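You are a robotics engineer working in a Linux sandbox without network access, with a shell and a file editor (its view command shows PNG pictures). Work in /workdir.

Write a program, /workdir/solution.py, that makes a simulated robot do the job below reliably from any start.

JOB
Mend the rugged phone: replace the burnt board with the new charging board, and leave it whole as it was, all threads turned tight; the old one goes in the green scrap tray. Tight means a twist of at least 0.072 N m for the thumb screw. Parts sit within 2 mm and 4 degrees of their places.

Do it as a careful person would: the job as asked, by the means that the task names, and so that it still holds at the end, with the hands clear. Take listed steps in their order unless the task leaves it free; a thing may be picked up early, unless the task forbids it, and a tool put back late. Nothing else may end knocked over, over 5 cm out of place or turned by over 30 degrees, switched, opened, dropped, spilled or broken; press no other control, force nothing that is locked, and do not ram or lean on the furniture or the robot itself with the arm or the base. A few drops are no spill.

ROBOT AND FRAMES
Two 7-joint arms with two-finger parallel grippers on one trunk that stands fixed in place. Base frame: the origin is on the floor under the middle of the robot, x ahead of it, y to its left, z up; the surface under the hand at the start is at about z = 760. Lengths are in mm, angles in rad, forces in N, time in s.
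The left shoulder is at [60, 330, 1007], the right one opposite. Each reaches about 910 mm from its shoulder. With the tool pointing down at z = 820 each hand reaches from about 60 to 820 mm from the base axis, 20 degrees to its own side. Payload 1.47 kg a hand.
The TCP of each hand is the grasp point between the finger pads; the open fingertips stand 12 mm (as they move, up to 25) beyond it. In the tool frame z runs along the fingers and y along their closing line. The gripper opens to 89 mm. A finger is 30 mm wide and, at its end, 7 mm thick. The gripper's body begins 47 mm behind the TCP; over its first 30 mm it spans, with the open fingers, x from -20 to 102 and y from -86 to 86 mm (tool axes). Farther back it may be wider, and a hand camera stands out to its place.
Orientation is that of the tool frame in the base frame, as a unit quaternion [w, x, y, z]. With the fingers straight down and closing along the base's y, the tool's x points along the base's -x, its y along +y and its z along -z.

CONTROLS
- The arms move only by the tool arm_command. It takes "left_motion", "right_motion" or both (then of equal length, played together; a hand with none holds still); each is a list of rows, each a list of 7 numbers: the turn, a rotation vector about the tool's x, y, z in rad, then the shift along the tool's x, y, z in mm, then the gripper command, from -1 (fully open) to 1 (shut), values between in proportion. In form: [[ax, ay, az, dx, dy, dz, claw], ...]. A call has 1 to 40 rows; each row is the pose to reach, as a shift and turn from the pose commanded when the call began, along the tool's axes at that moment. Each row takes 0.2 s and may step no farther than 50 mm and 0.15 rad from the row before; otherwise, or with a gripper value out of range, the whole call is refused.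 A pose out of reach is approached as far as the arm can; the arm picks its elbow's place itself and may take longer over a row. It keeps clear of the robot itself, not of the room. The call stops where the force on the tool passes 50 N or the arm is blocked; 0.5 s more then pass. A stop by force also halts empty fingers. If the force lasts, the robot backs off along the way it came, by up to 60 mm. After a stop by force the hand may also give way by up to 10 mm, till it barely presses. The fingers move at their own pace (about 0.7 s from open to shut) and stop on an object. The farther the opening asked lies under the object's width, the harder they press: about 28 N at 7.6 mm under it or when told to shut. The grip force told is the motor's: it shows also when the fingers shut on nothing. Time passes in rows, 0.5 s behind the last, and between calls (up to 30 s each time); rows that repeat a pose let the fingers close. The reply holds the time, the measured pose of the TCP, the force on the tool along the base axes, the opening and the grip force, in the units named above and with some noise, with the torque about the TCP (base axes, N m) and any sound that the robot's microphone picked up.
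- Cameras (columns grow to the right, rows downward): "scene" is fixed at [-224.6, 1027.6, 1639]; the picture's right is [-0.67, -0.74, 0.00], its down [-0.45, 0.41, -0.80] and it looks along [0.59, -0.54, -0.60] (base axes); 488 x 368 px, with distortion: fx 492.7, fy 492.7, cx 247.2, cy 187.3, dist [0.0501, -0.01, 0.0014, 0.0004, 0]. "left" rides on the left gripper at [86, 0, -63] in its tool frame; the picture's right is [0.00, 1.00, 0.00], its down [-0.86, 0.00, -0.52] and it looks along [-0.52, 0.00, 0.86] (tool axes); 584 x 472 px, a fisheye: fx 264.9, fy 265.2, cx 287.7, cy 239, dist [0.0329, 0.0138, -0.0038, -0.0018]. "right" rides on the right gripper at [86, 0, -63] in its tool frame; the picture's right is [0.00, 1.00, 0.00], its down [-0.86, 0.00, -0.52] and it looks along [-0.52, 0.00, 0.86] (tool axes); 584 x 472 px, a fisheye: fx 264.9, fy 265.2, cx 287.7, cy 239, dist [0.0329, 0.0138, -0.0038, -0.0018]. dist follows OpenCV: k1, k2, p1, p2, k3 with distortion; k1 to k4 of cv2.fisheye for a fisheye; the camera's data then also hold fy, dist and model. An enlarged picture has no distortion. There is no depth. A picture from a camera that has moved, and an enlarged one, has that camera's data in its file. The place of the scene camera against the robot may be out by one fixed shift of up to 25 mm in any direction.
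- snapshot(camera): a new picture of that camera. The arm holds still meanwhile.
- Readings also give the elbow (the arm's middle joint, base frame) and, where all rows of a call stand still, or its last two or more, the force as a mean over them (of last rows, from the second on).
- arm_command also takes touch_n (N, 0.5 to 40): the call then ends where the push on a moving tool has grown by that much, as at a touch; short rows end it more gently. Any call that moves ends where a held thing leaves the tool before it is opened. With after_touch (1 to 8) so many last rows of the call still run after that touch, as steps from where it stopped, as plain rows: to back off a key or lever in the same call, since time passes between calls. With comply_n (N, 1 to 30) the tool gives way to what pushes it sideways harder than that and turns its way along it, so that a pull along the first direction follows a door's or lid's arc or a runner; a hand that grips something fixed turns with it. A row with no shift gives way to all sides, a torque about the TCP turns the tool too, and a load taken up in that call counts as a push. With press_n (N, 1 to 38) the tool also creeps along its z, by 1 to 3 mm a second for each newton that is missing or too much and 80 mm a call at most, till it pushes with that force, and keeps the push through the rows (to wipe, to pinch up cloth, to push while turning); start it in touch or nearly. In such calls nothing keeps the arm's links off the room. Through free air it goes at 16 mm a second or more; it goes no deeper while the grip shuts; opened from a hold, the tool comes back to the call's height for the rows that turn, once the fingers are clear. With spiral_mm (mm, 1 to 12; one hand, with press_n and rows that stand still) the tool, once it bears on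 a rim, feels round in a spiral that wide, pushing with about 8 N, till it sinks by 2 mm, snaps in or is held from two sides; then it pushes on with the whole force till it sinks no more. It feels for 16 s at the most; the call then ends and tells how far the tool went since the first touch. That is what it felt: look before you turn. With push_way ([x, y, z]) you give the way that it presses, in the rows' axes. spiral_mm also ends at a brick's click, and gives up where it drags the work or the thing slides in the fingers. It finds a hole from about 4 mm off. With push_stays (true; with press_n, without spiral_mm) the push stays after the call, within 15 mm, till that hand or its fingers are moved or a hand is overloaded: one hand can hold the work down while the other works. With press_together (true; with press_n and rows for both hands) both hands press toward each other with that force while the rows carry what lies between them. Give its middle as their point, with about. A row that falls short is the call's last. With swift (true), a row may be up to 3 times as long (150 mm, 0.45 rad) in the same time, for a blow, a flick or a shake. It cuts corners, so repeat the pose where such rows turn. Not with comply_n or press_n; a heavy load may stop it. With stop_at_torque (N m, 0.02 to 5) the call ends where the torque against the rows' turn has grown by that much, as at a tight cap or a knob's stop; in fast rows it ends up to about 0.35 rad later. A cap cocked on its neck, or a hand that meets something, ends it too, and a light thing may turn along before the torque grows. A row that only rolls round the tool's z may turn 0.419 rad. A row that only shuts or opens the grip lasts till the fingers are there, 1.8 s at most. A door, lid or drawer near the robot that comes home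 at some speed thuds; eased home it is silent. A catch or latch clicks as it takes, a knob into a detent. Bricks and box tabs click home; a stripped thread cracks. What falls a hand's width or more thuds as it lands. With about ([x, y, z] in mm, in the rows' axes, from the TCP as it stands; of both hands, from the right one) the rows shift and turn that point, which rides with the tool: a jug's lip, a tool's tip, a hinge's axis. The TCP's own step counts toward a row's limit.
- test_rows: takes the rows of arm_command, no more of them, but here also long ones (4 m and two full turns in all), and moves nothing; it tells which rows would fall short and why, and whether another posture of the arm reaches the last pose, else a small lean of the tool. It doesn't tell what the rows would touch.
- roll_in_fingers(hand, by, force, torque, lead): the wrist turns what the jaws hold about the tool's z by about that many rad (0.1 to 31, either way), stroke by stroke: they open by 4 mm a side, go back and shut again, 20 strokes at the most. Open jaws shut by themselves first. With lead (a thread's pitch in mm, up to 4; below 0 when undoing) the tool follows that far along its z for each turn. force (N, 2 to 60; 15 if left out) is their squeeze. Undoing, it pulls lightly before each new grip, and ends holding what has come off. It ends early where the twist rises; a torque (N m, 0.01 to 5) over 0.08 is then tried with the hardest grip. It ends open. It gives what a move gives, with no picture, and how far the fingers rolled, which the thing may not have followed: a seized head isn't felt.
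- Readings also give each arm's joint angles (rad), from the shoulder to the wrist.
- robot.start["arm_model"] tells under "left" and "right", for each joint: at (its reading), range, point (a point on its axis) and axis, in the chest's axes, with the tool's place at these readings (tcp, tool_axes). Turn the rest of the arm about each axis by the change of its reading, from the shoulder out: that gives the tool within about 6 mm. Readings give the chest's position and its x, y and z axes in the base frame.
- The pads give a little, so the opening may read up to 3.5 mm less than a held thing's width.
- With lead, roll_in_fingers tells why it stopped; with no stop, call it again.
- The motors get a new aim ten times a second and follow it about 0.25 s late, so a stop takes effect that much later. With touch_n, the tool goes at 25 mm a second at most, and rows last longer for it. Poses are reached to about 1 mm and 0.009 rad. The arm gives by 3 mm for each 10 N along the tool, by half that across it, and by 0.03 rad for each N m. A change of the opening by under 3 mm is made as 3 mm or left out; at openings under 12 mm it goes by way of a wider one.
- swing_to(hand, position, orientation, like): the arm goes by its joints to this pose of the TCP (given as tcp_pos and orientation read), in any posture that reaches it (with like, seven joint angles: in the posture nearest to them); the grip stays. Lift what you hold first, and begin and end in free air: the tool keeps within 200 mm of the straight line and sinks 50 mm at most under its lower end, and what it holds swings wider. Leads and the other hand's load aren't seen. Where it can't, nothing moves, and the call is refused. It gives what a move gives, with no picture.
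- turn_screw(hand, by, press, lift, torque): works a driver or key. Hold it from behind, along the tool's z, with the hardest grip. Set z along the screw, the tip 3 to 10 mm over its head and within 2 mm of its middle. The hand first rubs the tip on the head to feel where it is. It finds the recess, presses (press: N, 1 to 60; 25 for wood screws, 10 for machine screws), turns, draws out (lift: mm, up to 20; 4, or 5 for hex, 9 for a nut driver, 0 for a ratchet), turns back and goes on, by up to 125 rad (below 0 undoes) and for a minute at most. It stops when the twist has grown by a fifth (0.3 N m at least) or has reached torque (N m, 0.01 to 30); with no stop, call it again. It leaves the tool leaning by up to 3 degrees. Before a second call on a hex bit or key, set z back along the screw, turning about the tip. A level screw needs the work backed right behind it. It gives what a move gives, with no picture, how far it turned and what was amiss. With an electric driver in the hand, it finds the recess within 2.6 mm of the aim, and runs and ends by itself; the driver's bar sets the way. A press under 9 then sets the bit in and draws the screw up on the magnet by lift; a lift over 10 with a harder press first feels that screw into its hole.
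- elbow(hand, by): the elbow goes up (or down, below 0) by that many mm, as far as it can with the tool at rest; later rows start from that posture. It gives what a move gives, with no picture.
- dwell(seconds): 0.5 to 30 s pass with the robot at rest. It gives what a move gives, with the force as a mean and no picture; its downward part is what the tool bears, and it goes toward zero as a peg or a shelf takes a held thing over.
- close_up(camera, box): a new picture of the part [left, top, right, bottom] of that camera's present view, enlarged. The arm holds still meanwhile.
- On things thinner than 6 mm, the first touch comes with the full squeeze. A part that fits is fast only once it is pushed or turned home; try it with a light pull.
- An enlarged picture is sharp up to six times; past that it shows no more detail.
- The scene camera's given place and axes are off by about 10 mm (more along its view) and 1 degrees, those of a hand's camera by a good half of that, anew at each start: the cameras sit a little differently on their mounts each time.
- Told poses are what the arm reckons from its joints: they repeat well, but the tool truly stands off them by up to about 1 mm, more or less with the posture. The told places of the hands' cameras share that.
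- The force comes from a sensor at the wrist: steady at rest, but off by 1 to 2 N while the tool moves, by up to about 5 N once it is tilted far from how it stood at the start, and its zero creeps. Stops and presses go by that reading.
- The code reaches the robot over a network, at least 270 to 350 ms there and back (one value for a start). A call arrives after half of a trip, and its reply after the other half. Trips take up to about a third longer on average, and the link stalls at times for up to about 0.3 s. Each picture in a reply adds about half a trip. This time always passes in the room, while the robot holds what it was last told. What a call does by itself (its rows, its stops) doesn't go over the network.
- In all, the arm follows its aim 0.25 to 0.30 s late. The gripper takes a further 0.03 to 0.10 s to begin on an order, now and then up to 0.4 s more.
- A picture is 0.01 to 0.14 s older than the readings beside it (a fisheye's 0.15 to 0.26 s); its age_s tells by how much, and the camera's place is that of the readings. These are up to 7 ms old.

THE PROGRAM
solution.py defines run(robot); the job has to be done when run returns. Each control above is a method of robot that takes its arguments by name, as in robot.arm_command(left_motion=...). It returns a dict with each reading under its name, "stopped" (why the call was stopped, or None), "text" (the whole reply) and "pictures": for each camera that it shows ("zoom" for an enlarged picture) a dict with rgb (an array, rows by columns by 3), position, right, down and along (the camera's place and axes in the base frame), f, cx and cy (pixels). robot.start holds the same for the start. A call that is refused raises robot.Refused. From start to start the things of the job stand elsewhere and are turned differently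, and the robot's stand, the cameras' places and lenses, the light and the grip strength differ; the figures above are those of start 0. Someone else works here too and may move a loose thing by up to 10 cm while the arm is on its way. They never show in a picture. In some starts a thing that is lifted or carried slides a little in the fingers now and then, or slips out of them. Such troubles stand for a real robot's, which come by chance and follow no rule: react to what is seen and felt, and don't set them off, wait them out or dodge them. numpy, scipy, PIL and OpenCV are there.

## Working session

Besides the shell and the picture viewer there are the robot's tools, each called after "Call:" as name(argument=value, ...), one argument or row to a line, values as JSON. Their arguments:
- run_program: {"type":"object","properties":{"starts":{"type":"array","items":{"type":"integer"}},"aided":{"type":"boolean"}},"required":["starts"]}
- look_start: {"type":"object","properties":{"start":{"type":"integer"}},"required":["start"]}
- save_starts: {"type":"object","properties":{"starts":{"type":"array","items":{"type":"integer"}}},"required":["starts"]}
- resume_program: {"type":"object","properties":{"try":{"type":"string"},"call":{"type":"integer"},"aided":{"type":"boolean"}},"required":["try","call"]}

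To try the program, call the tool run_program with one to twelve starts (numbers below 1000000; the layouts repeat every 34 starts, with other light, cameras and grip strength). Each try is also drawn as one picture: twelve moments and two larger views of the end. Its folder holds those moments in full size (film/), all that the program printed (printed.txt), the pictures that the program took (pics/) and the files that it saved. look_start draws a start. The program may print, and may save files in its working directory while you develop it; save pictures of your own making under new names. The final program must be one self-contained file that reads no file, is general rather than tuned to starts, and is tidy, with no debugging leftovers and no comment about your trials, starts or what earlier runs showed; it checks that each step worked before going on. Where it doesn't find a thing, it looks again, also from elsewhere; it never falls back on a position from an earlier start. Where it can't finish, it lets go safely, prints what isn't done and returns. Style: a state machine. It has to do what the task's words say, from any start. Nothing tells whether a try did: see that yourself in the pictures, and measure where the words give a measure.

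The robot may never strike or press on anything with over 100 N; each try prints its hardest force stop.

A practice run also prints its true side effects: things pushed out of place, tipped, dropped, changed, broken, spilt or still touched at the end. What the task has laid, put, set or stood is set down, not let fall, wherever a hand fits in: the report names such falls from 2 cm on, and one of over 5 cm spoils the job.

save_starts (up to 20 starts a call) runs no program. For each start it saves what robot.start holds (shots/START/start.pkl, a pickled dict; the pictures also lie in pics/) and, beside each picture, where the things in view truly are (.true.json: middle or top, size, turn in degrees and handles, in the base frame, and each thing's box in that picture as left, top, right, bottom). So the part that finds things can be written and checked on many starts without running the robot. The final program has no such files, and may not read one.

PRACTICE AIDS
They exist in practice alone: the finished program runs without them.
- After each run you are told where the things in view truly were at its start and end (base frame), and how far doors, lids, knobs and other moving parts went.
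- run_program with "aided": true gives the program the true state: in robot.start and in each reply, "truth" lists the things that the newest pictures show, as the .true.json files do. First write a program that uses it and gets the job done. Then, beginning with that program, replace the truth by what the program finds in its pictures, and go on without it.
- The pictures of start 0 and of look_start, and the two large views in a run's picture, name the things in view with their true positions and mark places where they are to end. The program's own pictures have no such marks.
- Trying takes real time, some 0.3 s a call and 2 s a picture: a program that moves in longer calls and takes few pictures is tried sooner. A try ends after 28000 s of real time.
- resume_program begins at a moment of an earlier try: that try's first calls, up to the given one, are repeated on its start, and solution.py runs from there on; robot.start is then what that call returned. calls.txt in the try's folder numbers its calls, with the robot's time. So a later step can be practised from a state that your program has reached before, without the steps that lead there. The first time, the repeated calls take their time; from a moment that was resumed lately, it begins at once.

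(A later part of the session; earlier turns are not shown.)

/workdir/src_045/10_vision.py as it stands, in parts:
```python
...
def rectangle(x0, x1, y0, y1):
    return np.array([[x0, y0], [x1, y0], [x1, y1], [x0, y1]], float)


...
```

View /workdir/runs/046_start179/film.png

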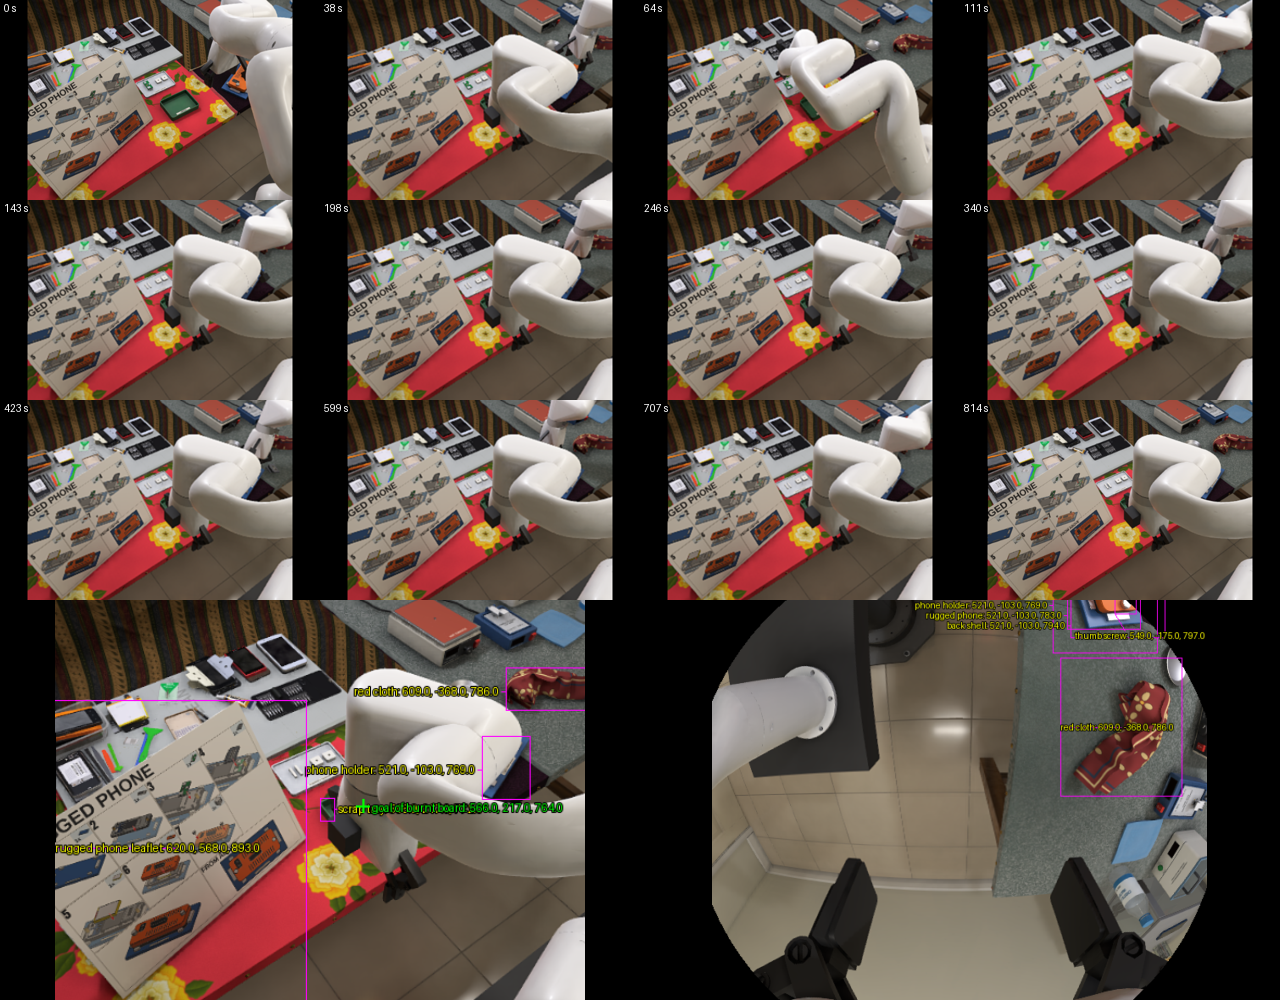

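View /workdir/runs/tmp/m179.png

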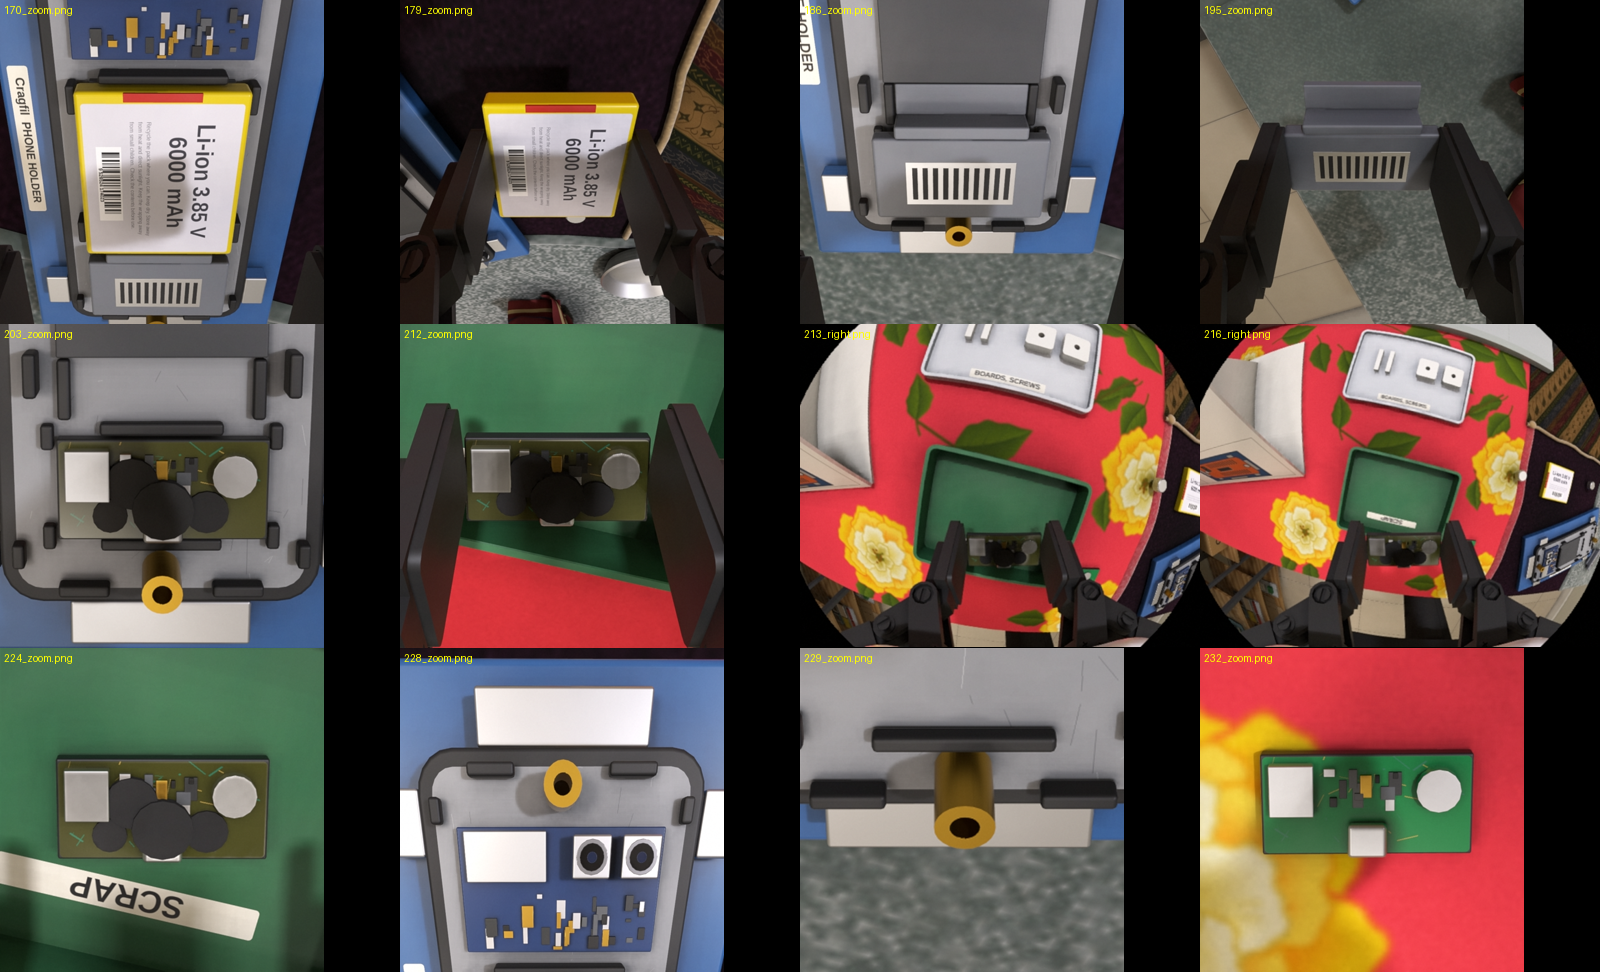

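Call:
run_program(
  starts=[188,189,190,191,192,193,194,195,196,197,198],
  aided=false,
)

```text
start 188: the program ran to its end; ended at 880 s after 387 calls; force stops 0; side effects: none; picture: runs/047_start188/film.png
truly, at the start (base frame, mm): phone holder middle [614.0, -146.0, 769.0], turned -81.0 degrees; rugged phone middle [614.0, -146.0, 783.0], turned -81.0 degrees; charging board middle [762.0, 131.0, 774.0], turned -82.0 degrees; back shell middle [614.0, -146.0, 794.0], turned -81.0 degrees; thumb screw middle [602.0, -70.0, 797.0], turned -81.0 degrees; thumb screw middle [626.0, -222.0, 797.0], turned -81.0 degrees; green scrap tray top [580.0, 96.0, 764.0], turned -97.0 degrees; scrap tray middle [580.0, 96.0, 772.0], turned -97.0 degrees; rugged phone leaflet middle [678.0, 433.0, 893.0], turned -81.0 degrees; spare part tray middle [761.0, 95.0, 767.0], turned -82.0 degrees; red cloth middle [659.0, -468.0, 786.0], its own corners [[668.0, -389.0, 762.0], [680.0, -473.0, 775.0], [609.0, -537.0, 760.0], [589.0, -571.0, 812.0]], 22% lying open
truly, at the end (base frame, mm): phone holder middle [614.0, -146.0, 769.0], turned -81.0 degrees; rugged phone middle [614.0, -146.0, 783.0], turned -81.0 degrees; charging board middle [623.0, -201.0, 784.0], turned -81.0 degrees; back shell middle [614.0, -146.0, 794.0], turned -81.0 degrees; thumb screw middle [601.0, -70.0, 797.0], turned 147.0 degrees; thumb screw middle [626.0, -222.0, 797.0], turned 173.0 degrees; burnt board middle [576.0, 94.0, 767.0], turned -170.0 degrees; green scrap tray top [580.0, 96.0, 764.0], turned -97.0 degrees; rugged phone leaflet middle [678.0, 433.0, 893.0], turned -81.0 degrees; red cloth middle [659.0, -468.0, 786.0], its own corners [[668.0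, -389.0, 762.0], [680.0, -473.0, 775.0], [609.0, -537.0, 760.0], [589.0, -571.0, 812.0]], 22% lying open
truly, parts that move: charger switch turns from -12 (shut) to 12 (open) degrees: -12 at the start, -12 to -12 on the way, -12 at the end; warming plate switch turns from -12 (shut) to 12 (open) degrees: -12 at the start, -12 to -12 on the way, -12 at the end; temperature dial turns from 0 (shut) to 120 (open) degrees: 0 at the start, 0 to 0 on the way, 0 at the end; battery clip turns from 0 (shut) to 100 (open) degrees: -0 at the start, -0 to -0 on the way, -0 at the end; wallet flap turns from 178 (shut) to 0 (open) degrees: 0 at the start, 0 to 0 on the way, 0 at the end; tweezer leg turns from 0 (shut) to 3 (open) degrees: -0 at the start, -0 to -0 on the way, -0 at the end
The phone is mended.

start 189: the program ran to its end; ended at 804 s after 361 calls; force stops 0; side effects: none; picture: runs/047_start189/film.png
truly, at the start (base frame, mm): phone holder middle [588.0, -274.0, 769.0], turned -125.0 degrees; rugged phone middle [588.0, -274.0, 783.0], turned -125.0 degrees; charging board middle [754.0, 124.0, 774.0], turned -79.0 degrees; back shell middle [588.0, -274.0, 794.0], turned -125.0 degrees; thumb screw middle [632.0, -210.0, 797.0], turned -125.0 degrees; thumb screw middle [544.0, -337.0, 797.0], turned -125.0 degrees; green scrap tray top [602.0, 7.0, 764.0], turned 83.0 degrees; red cloth middle [659.0, -518.0, 786.0], its own corners [[668.0, -439.0, 762.0], [680.0, -523.0, 775.0], [609.0, -587.0, 760.0], [589.0, -621.0, 812.0]], 22% lying open; scrap tray middle [602.0, 7.0, 772.0], turned 83.0 degrees; screw dish middle [765.0, -375.0, 767.0], turned -90.0 degrees
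truly, at the end (base frame, mm): phone holder middle [588.0, -274.0, 769.0], turned -125.0 degrees; rugged phone middle [588.0, -273.0, 783.0], turned -125.0 degrees; charging board middle [556.0, -319.0, 784.0], turned -124.0 degrees; back shell middle [588.0, -273.0, 794.0], turned -125.0 degrees; thumb screw middle [632.0, -210.0, 797.0], turned 87.0 degrees; thumb screw middle [544.0, -336.0, 797.0], turned 176.0 degrees; burnt board middle [602.0, 3.0, 767.0], turned -170.0 degrees; green scrap tray top [602.0, 7.0, 764.0], turned 83.0 degrees; rugged phone leaflet middle [657.0, 432.0, 893.0], turned -97.0 degrees; red cloth middle [659.0, -518.0, 786.0], its own corners [[667.0, -441.0, 762.0], [680.0, -523.0, 775.0], [609.0, -587.0, 760.0], [588.0, -621.0, 813.0]], 22% lying open
truly, parts that move: charger switch turns from -12 (shut) to 12 (open) degrees: -12 at the start, -12 to -12 on the way, -12 at the end; temperature dial turns from 0 (shut) to 120 (open) degrees: 0 at the start, 0 to 0 on the way, 0 at the end; warming plate switch turns from -12 (shut) to 12 (open) degrees: -12 at the start, -12 to -12 on the way, -12 at the end; battery clip turns from 0 (shut) to 100 (open) degrees: -0 at the start, -0 to -0 on the way, -0 at the end; tweezer leg turns from 0 (shut) to 3 (open) degrees: -0 at the start, -0 to -0 on the way, -0 at the end; wallet flap turns from 178 (shut) to 0 (open) degrees: 0 at the start, 0 to 0 on the way, 0 at the end
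The phone is mended.

start 190: the program ran to its end; ended at 789 s after 358 calls; force stops 0; side effects: none; picture: runs/047_start190/film.png
truly, at the start (base frame, mm): phone holder middle [610.0, -150.0, 769.0], turned -119.0 degrees; rugged phone middle [610.0, -150.0, 783.0], turned -119.0 degrees; charging board middle [770.0, 107.0, 774.0], turned -109.0 degrees; back shell middle [610.0, -150.0, 794.0], turned -119.0 degrees; thumb screw middle [648.0, -83.0, 797.0], turned -119.0 degrees; thumb screw middle [573.0, -217.0, 797.0], turned -119.0 degrees; green scrap tray top [596.0, 87.0, 764.0], turned -81.0 degrees; scrap tray middle [596.0, 87.0, 772.0], turned -81.0 degrees
truly, at the end (base frame, mm): phone holder middle [610.0, -150.0, 769.0], turned -119.0 degrees; rugged phone middle [610.0, -150.0, 783.0], turned -119.0 degrees; charging board middle [583.0, -199.0, 784.0], turned -119.0 degrees; back shell middle [610.0, -150.0, 794.0], turned -119.0 degrees; thumb screw middle [648.0, -82.0, 797.0], turned 85.0 degrees; thumb screw middle [573.0, -217.0, 797.0], turned 114.0 degrees; burnt board middle [587.0, 85.0, 767.0], turned -160.0 degrees; green scrap tray top [597.0, 87.0, 764.0], turned -81.0 degrees; rugged phone leaflet middle [649.0, 397.0, 893.0], turned -84.0 degrees; red cloth middle [659.0, -518.0, 786.0], its own corners [[667.0, -441.0, 762.0], [680.0, -523.0, 775.0], [609.0, -587.0, 760.0], [589.0, -621.0, 812.0]], 22% lying open
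truly, parts that move: charger switch turns from -12 (shut) to 12 (open) degrees: -12 at the start, -12 to -12 on the way, -12 at the end; temperature dial turns from 0 (shut) to 120 (open) degrees: 0 at the start, 0 to 0 on the way, 0 at the end; warming plate switch turns from -12 (shut) to 12 (open) degrees: -12 at the start, -12 to -12 on the way, -12 at the end; battery clip turns from 0 (shut) to 100 (open) degrees: -0 at the start, -0 to -0 on the way, -0 at the end; tweezer leg turns from 0 (shut) to 3 (open) degrees: -0 at the start, -0 to -0 on the way, -0 at the end; wallet flap turns from 178 (shut) to 0 (open) degrees: 0 at the start, 0 to 0 on the way, 0 at the end
The phone is mended.

start 191: the program ran to its end; ended at 860 s after 375 calls; force stops 0; side effects: none; picture: runs/047_start191/film.png
truly, at the start (base frame, mm): phone holder middle [718.0, -281.0, 769.0], turned -99.0 degrees; rugged phone middle [718.0, -281.0, 783.0], turned -99.0 degrees; charging board middle [867.0, 127.0, 774.0], turned -99.0 degrees; back shell middle [718.0, -281.0, 794.0], turned -99.0 degrees; thumb screw middle [730.0, -205.0, 797.0], turned -99.0 degrees; thumb screw middle [705.0, -358.0, 797.0], turned -99.0 degrees; green scrap tray top [652.0, 74.0, 764.0], turned -109.0 degrees; scrap tray middle [652.0, 74.0, 772.0], turned -109.0 degrees
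truly, at the end (base frame, mm): phone holder middle [717.0, -282.0, 769.0], turned -99.0 degrees; rugged phone middle [717.0, -282.0, 783.0], turned -99.0 degrees; charging board middle [709.0, -337.0, 784.0], turned -99.0 degrees; back shell middle [717.0, -282.0, 794.0], turned -99.0 degrees; thumb screw middle [729.0, -206.0, 797.0], turned 159.0 degrees; thumb screw middle [705.0, -358.0, 797.0], turned 152.0 degrees; burnt board middle [644.0, 75.0, 767.0], turned -180.0 degrees; green scrap tray top [652.0, 74.0, 764.0], turned -109.0 degrees
truly, parts that move: charger switch turns from -12 (shut) to 12 (open) degrees: -12 at the start, -12 to -12 on the way, -12 at the end; temperature dial turns from 0 (shut) to 120 (open) degrees: 0 at the start, 0 to 0 on the way, 0 at the end; warming plate switch turns from -12 (shut) to 12 (open) degrees: -12 at the start, -12 to -12 on the way, -12 at the end; wallet flap turns from 178 (shut) to 0 (open) degrees: 0 at the start, 0 to 0 on the way, 0 at the end; tweezer leg turns from 0 (shut) to 3 (open) degrees: -0 at the start, -0 to -0 on the way, -0 at the end; battery clip turns from 0 (shut) to 100 (open) degrees: -0 at the start, -0 to -0 on the way, -0 at the end
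The phone is mended.

start 192: the program ran to its end; ended at 871 s after 380 calls; force stops 0; side effects: none; picture: runs/047_start192/film.png
truly, at the start (base frame, mm): phone holder middle [615.0, -133.0, 769.0], turned -68.0 degrees; rugged phone middle [615.0, -133.0, 783.0], turned -68.0 degrees; charging board middle [769.0, 177.0, 774.0], turned -124.0 degrees; back shell middle [615.0, -133.0, 794.0], turned -68.0 degrees; thumb screw middle [585.0, -62.0, 797.0], turned -68.0 degrees; thumb screw middle [644.0, -205.0, 797.0], turned -68.0 degrees; green scrap tray top [550.0, 125.0, 764.0], turned -88.0 degrees; scrap tray middle [550.0, 125.0, 772.0], turned -88.0 degrees; red cloth middle [659.0, -418.0, 786.0], its own corners [[668.0, -339.0, 762.0], [680.0, -423.0, 775.0], [609.0, -487.0, 760.0], [589.0, -521.0, 812.0]], 22% lying open
truly, at the end (base frame, mm): phone holder middle [615.0, -133.0, 769.0], turned -68.0 degrees; rugged phone middle [614.0, -133.0, 783.0], turned -68.0 degrees; charging board middle [635.0, -185.0, 784.0], turned -68.0 degrees; back shell middle [614.0, -134.0, 794.0], turned -68.0 degrees; thumb screw middle [585.0, -62.0, 797.0], turned 178.0 degrees; thumb screw middle [644.0, -205.0, 797.0], turned -176.0 degrees; burnt board middle [546.0, 123.0, 767.0], turned -160.0 degrees; green scrap tray top [550.0, 125.0, 764.0], turned -88.0 degrees; rugged phone leaflet middle [653.0, 525.0, 893.0], turned -89.0 degrees; red cloth middle [659.0, -418.0, 786.0], its own corners [[667.0, -340.0, 762.0], [680.0, -423.0, 775.0], [609.0, -487.0, 760.0], [589.0, -521.0, 812.0]], 22% lying open
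truly, parts that move: charger switch turns from -12 (shut) to 12 (open) degrees: -12 at the start, -12 to -12 on the way, -12 at the end; warming plate switch turns from -12 (shut) to 12 (open) degrees: -12 at the start, -12 to -12 on the way, -12 at the end; battery clip turns from 0 (shut) to 100 (open) degrees: -0 at the start, -0 to -0 on the way, -0 at the end; temperature dial turns from 0 (shut) to 120 (open) degrees: 0 at the start, 0 to 0 on the way, 0 at the end; wallet flap turns from 178 (shut) to 0 (open) degrees: 0 at the start, 0 to 0 on the way, 0 at the end; tweezer leg turns from 0 (shut) to 3 (open) degrees: -0 at the start, -0 to -0 on the way, -0 at the end
While fetching the new board: the fingers met something beside the new board
While fitting the battery: the battery does not sit in its place
The phone is mended.

start 193: the program ran to its end; ended at 1042 s after 495 calls; force stops 0; side effects: none; picture: runs/047_start193/film.png
truly, at the start (base frame, mm): phone holder middle [539.0, -305.0, 769.0], turned -81.0 degrees; rugged phone middle [539.0, -305.0, 783.0], turned -81.0 degrees; charging board middle [686.0, 88.0, 774.0], turned -85.0 degrees; back shell middle [539.0, -305.0, 794.0], turned -81.0 degrees; thumb screw middle [527.0, -229.0, 797.0], turned -81.0 degrees; thumb screw middle [551.0, -381.0, 797.0], turned -81.0 degrees; green scrap tray top [516.0, 58.0, 764.0], turned -109.0 degrees; scrap tray middle [516.0, 58.0, 772.0], turned -109.0 degrees; spare part tray middle [683.0, 52.0, 767.0], turned -85.0 degrees; red cloth middle [609.0, -518.0, 786.0], its own corners [[618.0, -439.0, 762.0], [630.0, -523.0, 775.0], [559.0, -587.0, 760.0], [539.0, -621.0, 812.0]], 22% lying open
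truly, at the end (base frame, mm): phone holder middle [539.0, -305.0, 769.0], turned -81.0 degrees; rugged phone middle [539.0, -305.0, 783.0], turned -81.0 degrees; charging board middle [548.0, -360.0, 784.0], turned -81.0 degrees; back shell middle [539.0, -304.0, 794.0], turned -81.0 degrees; thumb screw middle [527.0, -229.0, 797.0], turned -100.0 degrees; thumb screw middle [551.0, -381.0, 797.0], turned -109.0 degrees; burnt board middle [511.0, 58.0, 767.0], turned -180.0 degrees; green scrap tray top [516.0, 59.0, 764.0], turned -109.0 degrees; rugged phone leaflet middle [613.0, 437.0, 893.0], turned -107.0 degrees; red cloth middle [609.0, -518.0, 786.0], its own corners [[618.0, -439.0, 762.0], [630.0, -523.0, 775.0], [559.0, -587.0, 760.0], [539.0, -621.0, 812.0]], 22% lying open
truly, parts that move: charger switch turns from -12 (shut) to 12 (open) degrees: -12 at the start, -12 to -12 on the way, -12 at the end; warming plate switch turns from -12 (shut) to 12 (open) degrees: -12 at the start, -12 to -12 on the way, -12 at the end; temperature dial turns from 0 (shut) to 120 (open) degrees: 0 at the start, 0 to 0 on the way, 0 at the end; battery clip turns from 0 (shut) to 100 (open) degrees: -0 at the start, -0 to -0 on the way, -0 at the end; wallet flap turns from 178 (shut) to 0 (open) degrees: 0 at the start, 0 to 0 on the way, 0 at the end; tweezer leg turns from 0 (shut) to 3 (open) degrees: -0 at the start, -0 to -0 on the way, -0 at the end
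While putting the burnt board in the scrap tray: the burnt board slipped out of the fingers
While putting the burnt board in the scrap tray: the right hand did not get there (it fell short)
While fitting the new board: the fingers missed the new board
While fitting the battery: the battery slipped out of the fingers
While fitting the battery: the battery slipped out of the fingers
The phone is mended.

start 194: the program ran to its end; ended at 824 s after 363 calls; force stops 0; side effects: none; picture: runs/047_start194/film.png
truly, at the start (base frame, mm): phone holder middle [628.0, -93.0, 769.0], turned -97.0 degrees; rugged phone middle [628.0, -93.0, 783.0], turned -97.0 degrees; charging board middle [782.0, 223.0, 774.0], turned -95.0 degrees; back shell middle [628.0, -93.0, 794.0], turned -97.0 degrees; thumb screw middle [638.0, -17.0, 797.0], turned -97.0 degrees; thumb screw middle [619.0, -170.0, 797.0], turned -97.0 degrees; green scrap tray top [555.0, 115.0, 764.0], turned -105.0 degrees; scrap tray middle [555.0, 115.0, 772.0], turned -105.0 degrees; red cloth middle [659.0, -418.0, 786.0], its own corners [[668.0, -339.0, 762.0], [680.0, -423.0, 775.0], [609.0, -487.0, 760.0], [589.0, -521.0, 812.0]], 22% lying open; screw dish middle [765.0, -275.0, 767.0], turned -90.0 degrees; temperature dial middle [863.0, -378.0, 790.0], turned to 0.0 degrees (shut 0.0, open 120.0); spare part tray middle [772.0, 189.0, 767.0], turned -95.0 degrees; warming plate switch middle [872.0, -415.0, 791.0], turned to -12.0 degrees (shut -12.0, open 12.0)
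truly, at the end (base frame, mm): phone holder middle [628.0, -93.0, 769.0], turned -97.0 degrees; rugged phone middle [628.0, -93.0, 783.0], turned -97.0 degrees; charging board middle [621.0, -149.0, 784.0], turned -97.0 degrees; back shell middle [628.0, -94.0, 794.0], turned -97.0 degrees; thumb screw middle [638.0, -17.0, 797.0], turned 126.0 degrees; thumb screw middle [619.0, -169.0, 797.0], turned 135.0 degrees; burnt board middle [547.0, 113.0, 767.0], turned 180.0 degrees; green scrap tray top [555.0, 115.0, 764.0], turned -105.0 degrees; red cloth middle [659.0, -418.0, 786.0], its own corners [[668.0, -339.0, 762.0], [680.0, -423.0, 775.0], [609.0, -487.0, 760.0], [589.0, -521.0, 812.0]], 22% lying open; rugged phone leaflet middle [701.0, 506.0, 893.0], turned -99.0 degrees
truly, parts that move: temperature dial turns from 0 (shut) to 120 (open) degrees: 0 at the start, 0 to 0 on the way, 0 at the end; warming plate switch turns from -12 (shut) to 12 (open) degrees: -12 at the start, -12 to -12 on the way, -12 at the end; charger switch turns from -12 (shut) to 12 (open) degrees: -12 at the start, -12 to -12 on the way, -12 at the end; battery clip turns from 0 (shut) to 100 (open) degrees: -0 at the start, -0 to -0 on the way, -0 at the end; wallet flap turns from 178 (shut) to 0 (open) degrees: 0 at the start, 0 to 0 on the way, 0 at the end; tweezer leg turns from 0 (shut) to 3 (open) degrees: -0 at the start, -0 to -0 on the way, -0 at the end
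The phone is mended.

start 195: the program ran to its end; ended at 774 s after 364 calls; force stops 0; side effects: none; picture: runs/047_start195/film.png
truly, at the start (base frame, mm): phone holder middle [544.0, -92.0, 769.0], turned -100.0 degrees; rugged phone middle [544.0, -92.0, 783.0], turned -100.0 degrees; charging board middle [694.0, 172.0, 774.0], turned -81.0 degrees; back shell middle [544.0, -92.0, 794.0], turned -100.0 degrees; thumb screw middle [558.0, -16.0, 797.0], turned -100.0 degrees; thumb screw middle [531.0, -168.0, 797.0], turned -100.0 degrees; green scrap tray top [529.0, 140.0, 764.0], turned -86.0 degrees; scrap tray middle [529.0, 140.0, 772.0], turned -86.0 degrees; red cloth middle [609.0, -468.0, 786.0], its own corners [[618.0, -389.0, 762.0], [630.0, -473.0, 775.0], [559.0, -537.0, 760.0], [539.0, -571.0, 812.0]], 22% lying open; screw dish middle [715.0, -325.0, 767.0], turned -90.0 degrees
truly, at the end (base frame, mm): phone holder middle [544.0, -92.0, 769.0], turned -100.0 degrees; rugged phone middle [545.0, -92.0, 783.0], turned -100.0 degrees; charging board middle [535.0, -148.0, 784.0], turned -100.0 degrees; back shell middle [545.0, -93.0, 794.0], turned -100.0 degrees; thumb screw middle [557.0, -16.0, 797.0], turned 97.0 degrees; thumb screw middle [532.0, -168.0, 797.0], turned 162.0 degrees; burnt board middle [524.0, 139.0, 767.0], turned -161.0 degrees; green scrap tray top [529.0, 140.0, 764.0], turned -86.0 degrees; rugged phone leaflet middle [641.0, 464.0, 893.0], turned -103.0 degrees; red cloth middle [609.0, -468.0, 786.0], its own corners [[618.0, -389.0, 762.0], [630.0, -473.0, 775.0], [559.0, -537.0, 760.0], [539.0, -571.0, 812.0]], 22% lying open; scrap tray middle [529.0, 140.0, 772.0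], turned -86.0 degrees
truly, parts that move: charger switch turns from -12 (shut) to 12 (open) degrees: -12 at the start, -12 to -12 on the way, -12 at the end; warming plate switch turns from -12 (shut) to 12 (open) degrees: -12 at the start, -12 to -12 on the way, -12 at the end; temperature dial turns from 0 (shut) to 120 (open) degrees: 0 at the start, 0 to 0 on the way, 0 at the end; battery clip turns from 0 (shut) to 100 (open) degrees: -0 at the start, -0 to -0 on the way, -0 at the end; wallet flap turns from 178 (shut) to 0 (open) degrees: 0 at the start, 0 to 0 on the way, 0 at the end; tweezer leg turns from 0 (shut) to 3 (open) degrees: -0 at the start, -0 to -0 on the way, -0 at the end
The phone is mended.

start 196: the program ran to its end; ended at 834 s after 370 calls; force stops 0; side effects: none; picture: runs/047_start196/film.png
truly, at the start (base frame, mm): phone holder middle [647.0, -170.0, 769.0], turned -75.0 degrees; rugged phone middle [647.0, -170.0, 783.0], turned -75.0 degrees; charging board middle [786.0, 200.0, 774.0], turned -88.0 degrees; back shell middle [647.0, -170.0, 794.0], turned -75.0 degrees; thumb screw middle [627.0, -96.0, 797.0], turned -75.0 degrees; thumb screw middle [667.0, -245.0, 797.0], turned -75.0 degrees; green scrap tray top [636.0, 190.0, 764.0], turned -80.0 degrees; scrap tray middle [636.0, 190.0, 772.0], turned -80.0 degrees; red cloth middle [709.0, -418.0, 786.0], its own corners [[718.0, -339.0, 762.0], [730.0, -423.0, 775.0], [659.0, -487.0, 760.0], [639.0, -521.0, 812.0]], 22% lying open; spare part tray middle [782.0, 165.0, 767.0], turned -88.0 degrees; screw dish middle [815.0, -275.0, 767.0], turned -90.0 degrees
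truly, at the end (base frame, mm): phone holder middle [647.0, -170.0, 769.0], turned -75.0 degrees; rugged phone middle [647.0, -170.0, 783.0], turned -75.0 degrees; charging board middle [662.0, -224.0, 784.0], turned -74.0 degrees; back shell middle [647.0, -171.0, 794.0], turned -75.0 degrees; thumb screw middle [627.0, -96.0, 797.0], turned 170.0 degrees; thumb screw middle [668.0, -245.0, 797.0], turned 176.0 degrees; burnt board middle [631.0, 188.0, 767.0], turned -150.0 degrees; green scrap tray top [636.0, 190.0, 764.0], turned -80.0 degrees
truly, parts that move: charger switch turns from -12 (shut) to 12 (open) degrees: -12 at the start, -12 to -12 on the way, -12 at the end; warming plate switch turns from -12 (shut) to 12 (open) degrees: -12 at the start, -12 to -12 on the way, -12 at the end; temperature dial turns from 0 (shut) to 120 (open) degrees: 0 at the start, 0 to 0 on the way, 0 at the end; battery clip turns from 0 (shut) to 100 (open) degrees: -0 at the start, -0 to -0 on the way, -0 at the end; tweezer leg turns from 0 (shut) to 3 (open) degrees: -0 at the start, -0 to -0 on the way, -0 at the end; wallet flap turns from 178 (shut) to 0 (open) degrees: 0 at the start, 0 to 0 on the way, 0 at the end
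The phone is mended.

start 197: the program ran to its end; ended at 818 s after 374 calls; force stops 0; side effects: none; picture: runs/047_start197/film.png
truly, at the start (base frame, mm): phone holder middle [669.0, -232.0, 769.0], turned -78.0 degrees; rugged phone middle [669.0, -232.0, 783.0], turned -78.0 degrees; charging board middle [869.0, 103.0, 774.0], turned -88.0 degrees; back shell middle [669.0, -232.0, 794.0], turned -78.0 degrees; thumb screw middle [652.0, -156.0, 797.0], turned -78.0 degrees; thumb screw middle [685.0, -307.0, 797.0], turned -78.0 degrees; green scrap tray top [652.0, 57.0, 764.0], turned -77.0 degrees; scrap tray middle [652.0, 57.0, 772.0], turned -77.0 degrees; red cloth middle [759.0, -518.0, 786.0], its own corners [[768.0, -439.0, 762.0], [780.0, -523.0, 775.0], [709.0, -587.0, 760.0], [689.0, -621.0, 812.0]], 22% lying open
truly, at the end (base frame, mm): phone holder middle [669.0, -232.0, 769.0], turned -78.0 degrees; rugged phone middle [668.0, -232.0, 783.0], turned -78.0 degrees; charging board middle [680.0, -287.0, 784.0], turned -78.0 degrees; back shell middle [668.0, -232.0, 794.0], turned -78.0 degrees; thumb screw middle [652.0, -157.0, 797.0], turned 167.0 degrees; thumb screw middle [685.0, -307.0, 797.0], turned 177.0 degrees; burnt board middle [646.0, 54.0, 767.0], turned -150.0 degrees; green scrap tray top [652.0, 57.0, 764.0], turned -77.0 degrees
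truly, parts that move: charger switch turns from -12 (shut) to 12 (open) degrees: -12 at the start, -12 to -12 on the way, -12 at the end; temperature dial turns from 0 (shut) to 120 (open) degrees: 0 at the start, 0 to 0 on the way, 0 at the end; warming plate switch turns from -12 (shut) to 12 (open) degrees: -12 at the start, -12 to -12 on the way, -12 at the end; tweezer leg turns from 0 (shut) to 3 (open) degrees: -0 at the start, -0 to -0 on the way, -0 at the end; wallet flap turns from 178 (shut) to 0 (open) degrees: 0 at the start, 0 to 0 on the way, 0 at the end; battery clip turns from 0 (shut) to 100 (open) degrees: -0 at the start, -0 to -0 on the way, -0 at the end
The phone is mended.

start 198: the program ran to its end; ended at 815 s after 365 calls; force stops 0; side effects: none; picture: runs/047_start198/film.png
truly, at the start (base frame, mm): phone holder middle [580.0, -145.0, 769.0], turned -76.0 degrees; rugged phone middle [580.0, -145.0, 783.0], turned -76.0 degrees; charging board middle [692.0, 153.0, 774.0], turned -80.0 degrees; back shell middle [580.0, -145.0, 794.0], turned -76.0 degrees; thumb screw middle [561.0, -71.0, 797.0], turned -76.0 degrees; thumb screw middle [598.0, -220.0, 797.0], turned -76.0 degrees; green scrap tray top [534.0, 127.0, 764.0], turned -98.0 degrees; scrap tray middle [534.0, 127.0, 772.0], turned -98.0 degrees; red cloth middle [609.0, -468.0, 786.0], its own corners [[618.0, -389.0, 762.0], [630.0, -473.0, 775.0], [559.0, -537.0, 760.0], [539.0, -571.0, 812.0]], 22% lying open
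truly, at the end (base frame, mm): phone holder middle [580.0, -145.0, 769.0], turned -76.0 degrees; rugged phone middle [579.0, -145.0, 783.0], turned -76.0 degrees; charging board middle [593.0, -200.0, 784.0], turned -76.0 degrees; back shell middle [580.0, -146.0, 794.0], turned -76.0 degrees; thumb screw middle [561.0, -70.0, 797.0], turned 167.0 degrees; thumb screw middle [598.0, -220.0, 797.0], turned -173.0 degrees; burnt board middle [527.0, 127.0, 767.0], turned -170.0 degrees; green scrap tray top [534.0, 127.0, 764.0], turned -98.0 degrees; rugged phone leaflet middle [629.0, 456.0, 893.0], turned -91.0 degrees; red cloth middle [609.0, -468.0, 786.0], its own corners [[617.0, -391.0, 762.0], [630.0, -473.0, 775.0], [559.0, -537.0, 760.0], [538.0, -571.0, 812.0]], 22% lying open; scrap tray middle [534.0, 127.0, 772.0], turned -98.0 degrees
truly, parts that move: charger switch turns from -12 (shut) to 12 (open) degrees: -12 at the start, -12 to -12 on the way, -12 at the end; warming plate switch turns from -12 (shut) to 12 (open) degrees: -12 at the start, -12 to -12 on the way, -12 at the end; temperature dial turns from 0 (shut) to 120 (open) degrees: 0 at the start, 0 to 0 on the way, 0 at the end; battery clip turns from 0 (shut) to 100 (open) degrees: -0 at the start, -0 to -0 on the way, -0 at the end; wallet flap turns from 178 (shut) to 0 (open) degrees: 0 at the start, 0 to 0 on the way, 0 at the end; tweezer leg turns from 0 (shut) to 3 (open) degrees: -0 at the start, -0 to -0 on the way, -0 at the end
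The phone is mended.
```

```bash
cd /workdir; cat > mont.py <<'E'
import sys,glob,os
from PIL import Image, ImageDraw
run,lo,hi,out=sys.argv[1],int(sys.argv[2]),int(sys.argv[3]),sys.argv[4]
cols=int(sys.argv[5]) if len(sys.argv)>5 else 6
fs=sorted(glob.glob(f'runs/{run}/pics/*.png'))
sel=[f for f in fs if lo<=int(os.path.basename(f)[:3])<=hi]
W=1680//cols;H=int(W*0.95)
rows=(len(sel)+cols-1)//cols
im=Image.new('RGB',(cols*W,rows*H))
for i,f in enumerate(sel):
    t=Image.open(f).convert('RGB');t.thumbnail((W,H))
    d=ImageDraw.Draw(t);d.rectangle((0,0,90,14),fill=(0,0,0));d.text((2,2),os.path.basename(f)[:-4],fill=(255,255,0))
    im.paste(t,((i%cols)*W,(i//cols)*H))
im.save(out);print(len(sel))
E
ls runs/047_start192/pics | grep png | tr '\n' ' '; echo; ls runs/047_start193/pics | grep png | tr '\n' ' '
python3 mont.py 047_start192 235 345 runs/tmp/m192.png; python3 mont.py 047_start193 195 330 runs/tmp/m193a.png;  python3 mont.py 047_start193 331 500 runs/tmp/m193b.png
```

```text
000_left.png 000_right.png 000_scene.png 008_right.png 009_zoom.png 013_right.png 014_zoom.png 018_right.png 019_zoom.png 023_right.png 024_zoom.png 028_zoom.png 032_zoom.png 039_zoom.png 043_zoom.png 052_zoom.png 062_zoom.png 074_zoom.png 105_zoom.png 113_zoom.png 117_zoom.png 145_zoom.png 153_zoom.png 156_zoom.png 165_zoom.png 173_zoom.png 182_zoom.png 190_zoom.png 198_zoom.png 206_zoom.png 215_zoom.png 216_right.png 224_zoom.png 228_zoom.png 229_zoom.png 232_zoom.png 240_zoom.png 249_zoom.png 250_zoom.png 253_zoom.png 257_zoom.png 265_zoom.png 274_zoom.png 275_zoom.png 278_zoom.png 281_zoom.png 282_zoom.png 283_zoom.png 286_zoom.png 290_zoom.png 291_zoom.png 294_zoom.png 297_zoom.png 307_zoom.png 315_zoom.png 316_zoom.png 319_zoom.png 322_zoom.png 331_zoom.png 338_zoom.png 341_zoom.png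 345_zoom.png 353_zoom.png 363_zoom.png 367_zoom.png 375_zoom.png 385_zoom.png 409_zoom.png 
000_left.png 000_right.png 000_scene.png 008_right.png 009_zoom.png 013_right.png 014_zoom.png 018_right.png 019_zoom.png 023_right.png 024_zoom.png 028_zoom.png 032_zoom.png 039_zoom.png 043_zoom.png 053_zoom.png 066_zoom.png 098_zoom.png 106_zoom.png 109_zoom.png 140_zoom.png 148_zoom.png 151_zoom.png 161_zoom.png 170_zoom.png 179_zoom.png 187_zoom.png 196_zoom.png 203_zoom.png 213_zoom.png 214_zoom.png 215_zoom.png 216_zoom.png 217_zoom.png 218_zoom.png 222_zoom.png 223_zoom.png 224_zoom.png 225_zoom.png 226_zoom.png 229_zoom.png 230_zoom.png 231_zoom.png 233_zoom.png 236_zoom.png 237_zoom.png 238_zoom.png 239_zoom.png 240_zoom.png 241_zoom.png 243_zoom.png 244_zoom.png 245_zoom.png 246_zoom.png 249_zoom.png 250_zoom.png 254_zoom.png 262_zoom.png 263_right.png 266_right.png 275_zoom.png 282_zoom.png 286_zoom.png 287_zoom.png 290_zoom.png 299_zoom.png 300_zoom.png 301_zoom.png 302_zoom.png 303_zoom.png 304_zoom.png 308_zoom.png 309_zoom.png 312_zoom.png 320_zoom.png 328_zoom.png 329_zoom.png 332_zoom.png 335_zoom.png 343_zoom.png 353_zoom.png 354_zoom.png 357_zoom.png 360_zoom.png 370_zoom.png 371_zoom.png 372_zoom.png 380_zoom.png 388_zoom.png 389_zoom.png 392_zoom.png 395_zoom.png 404_zoom.png 405_zoom.png 406_zoom.png 407_zoom.png 410_zoom.png 411_zoom.png 414_zoom.png 418_zoom.png 426_zoom.png 434_zoom.png 435_zoom.png 438_zoom.png 443_zoom.png 452_zoom.png 459_zoom.png 462_zoom.png 466_zoom.png 474_zoom.png 484_zoom.png 487_zoom.png 496_zoom.png 506_zoom.png 529_zoom.png 26
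50
36
```

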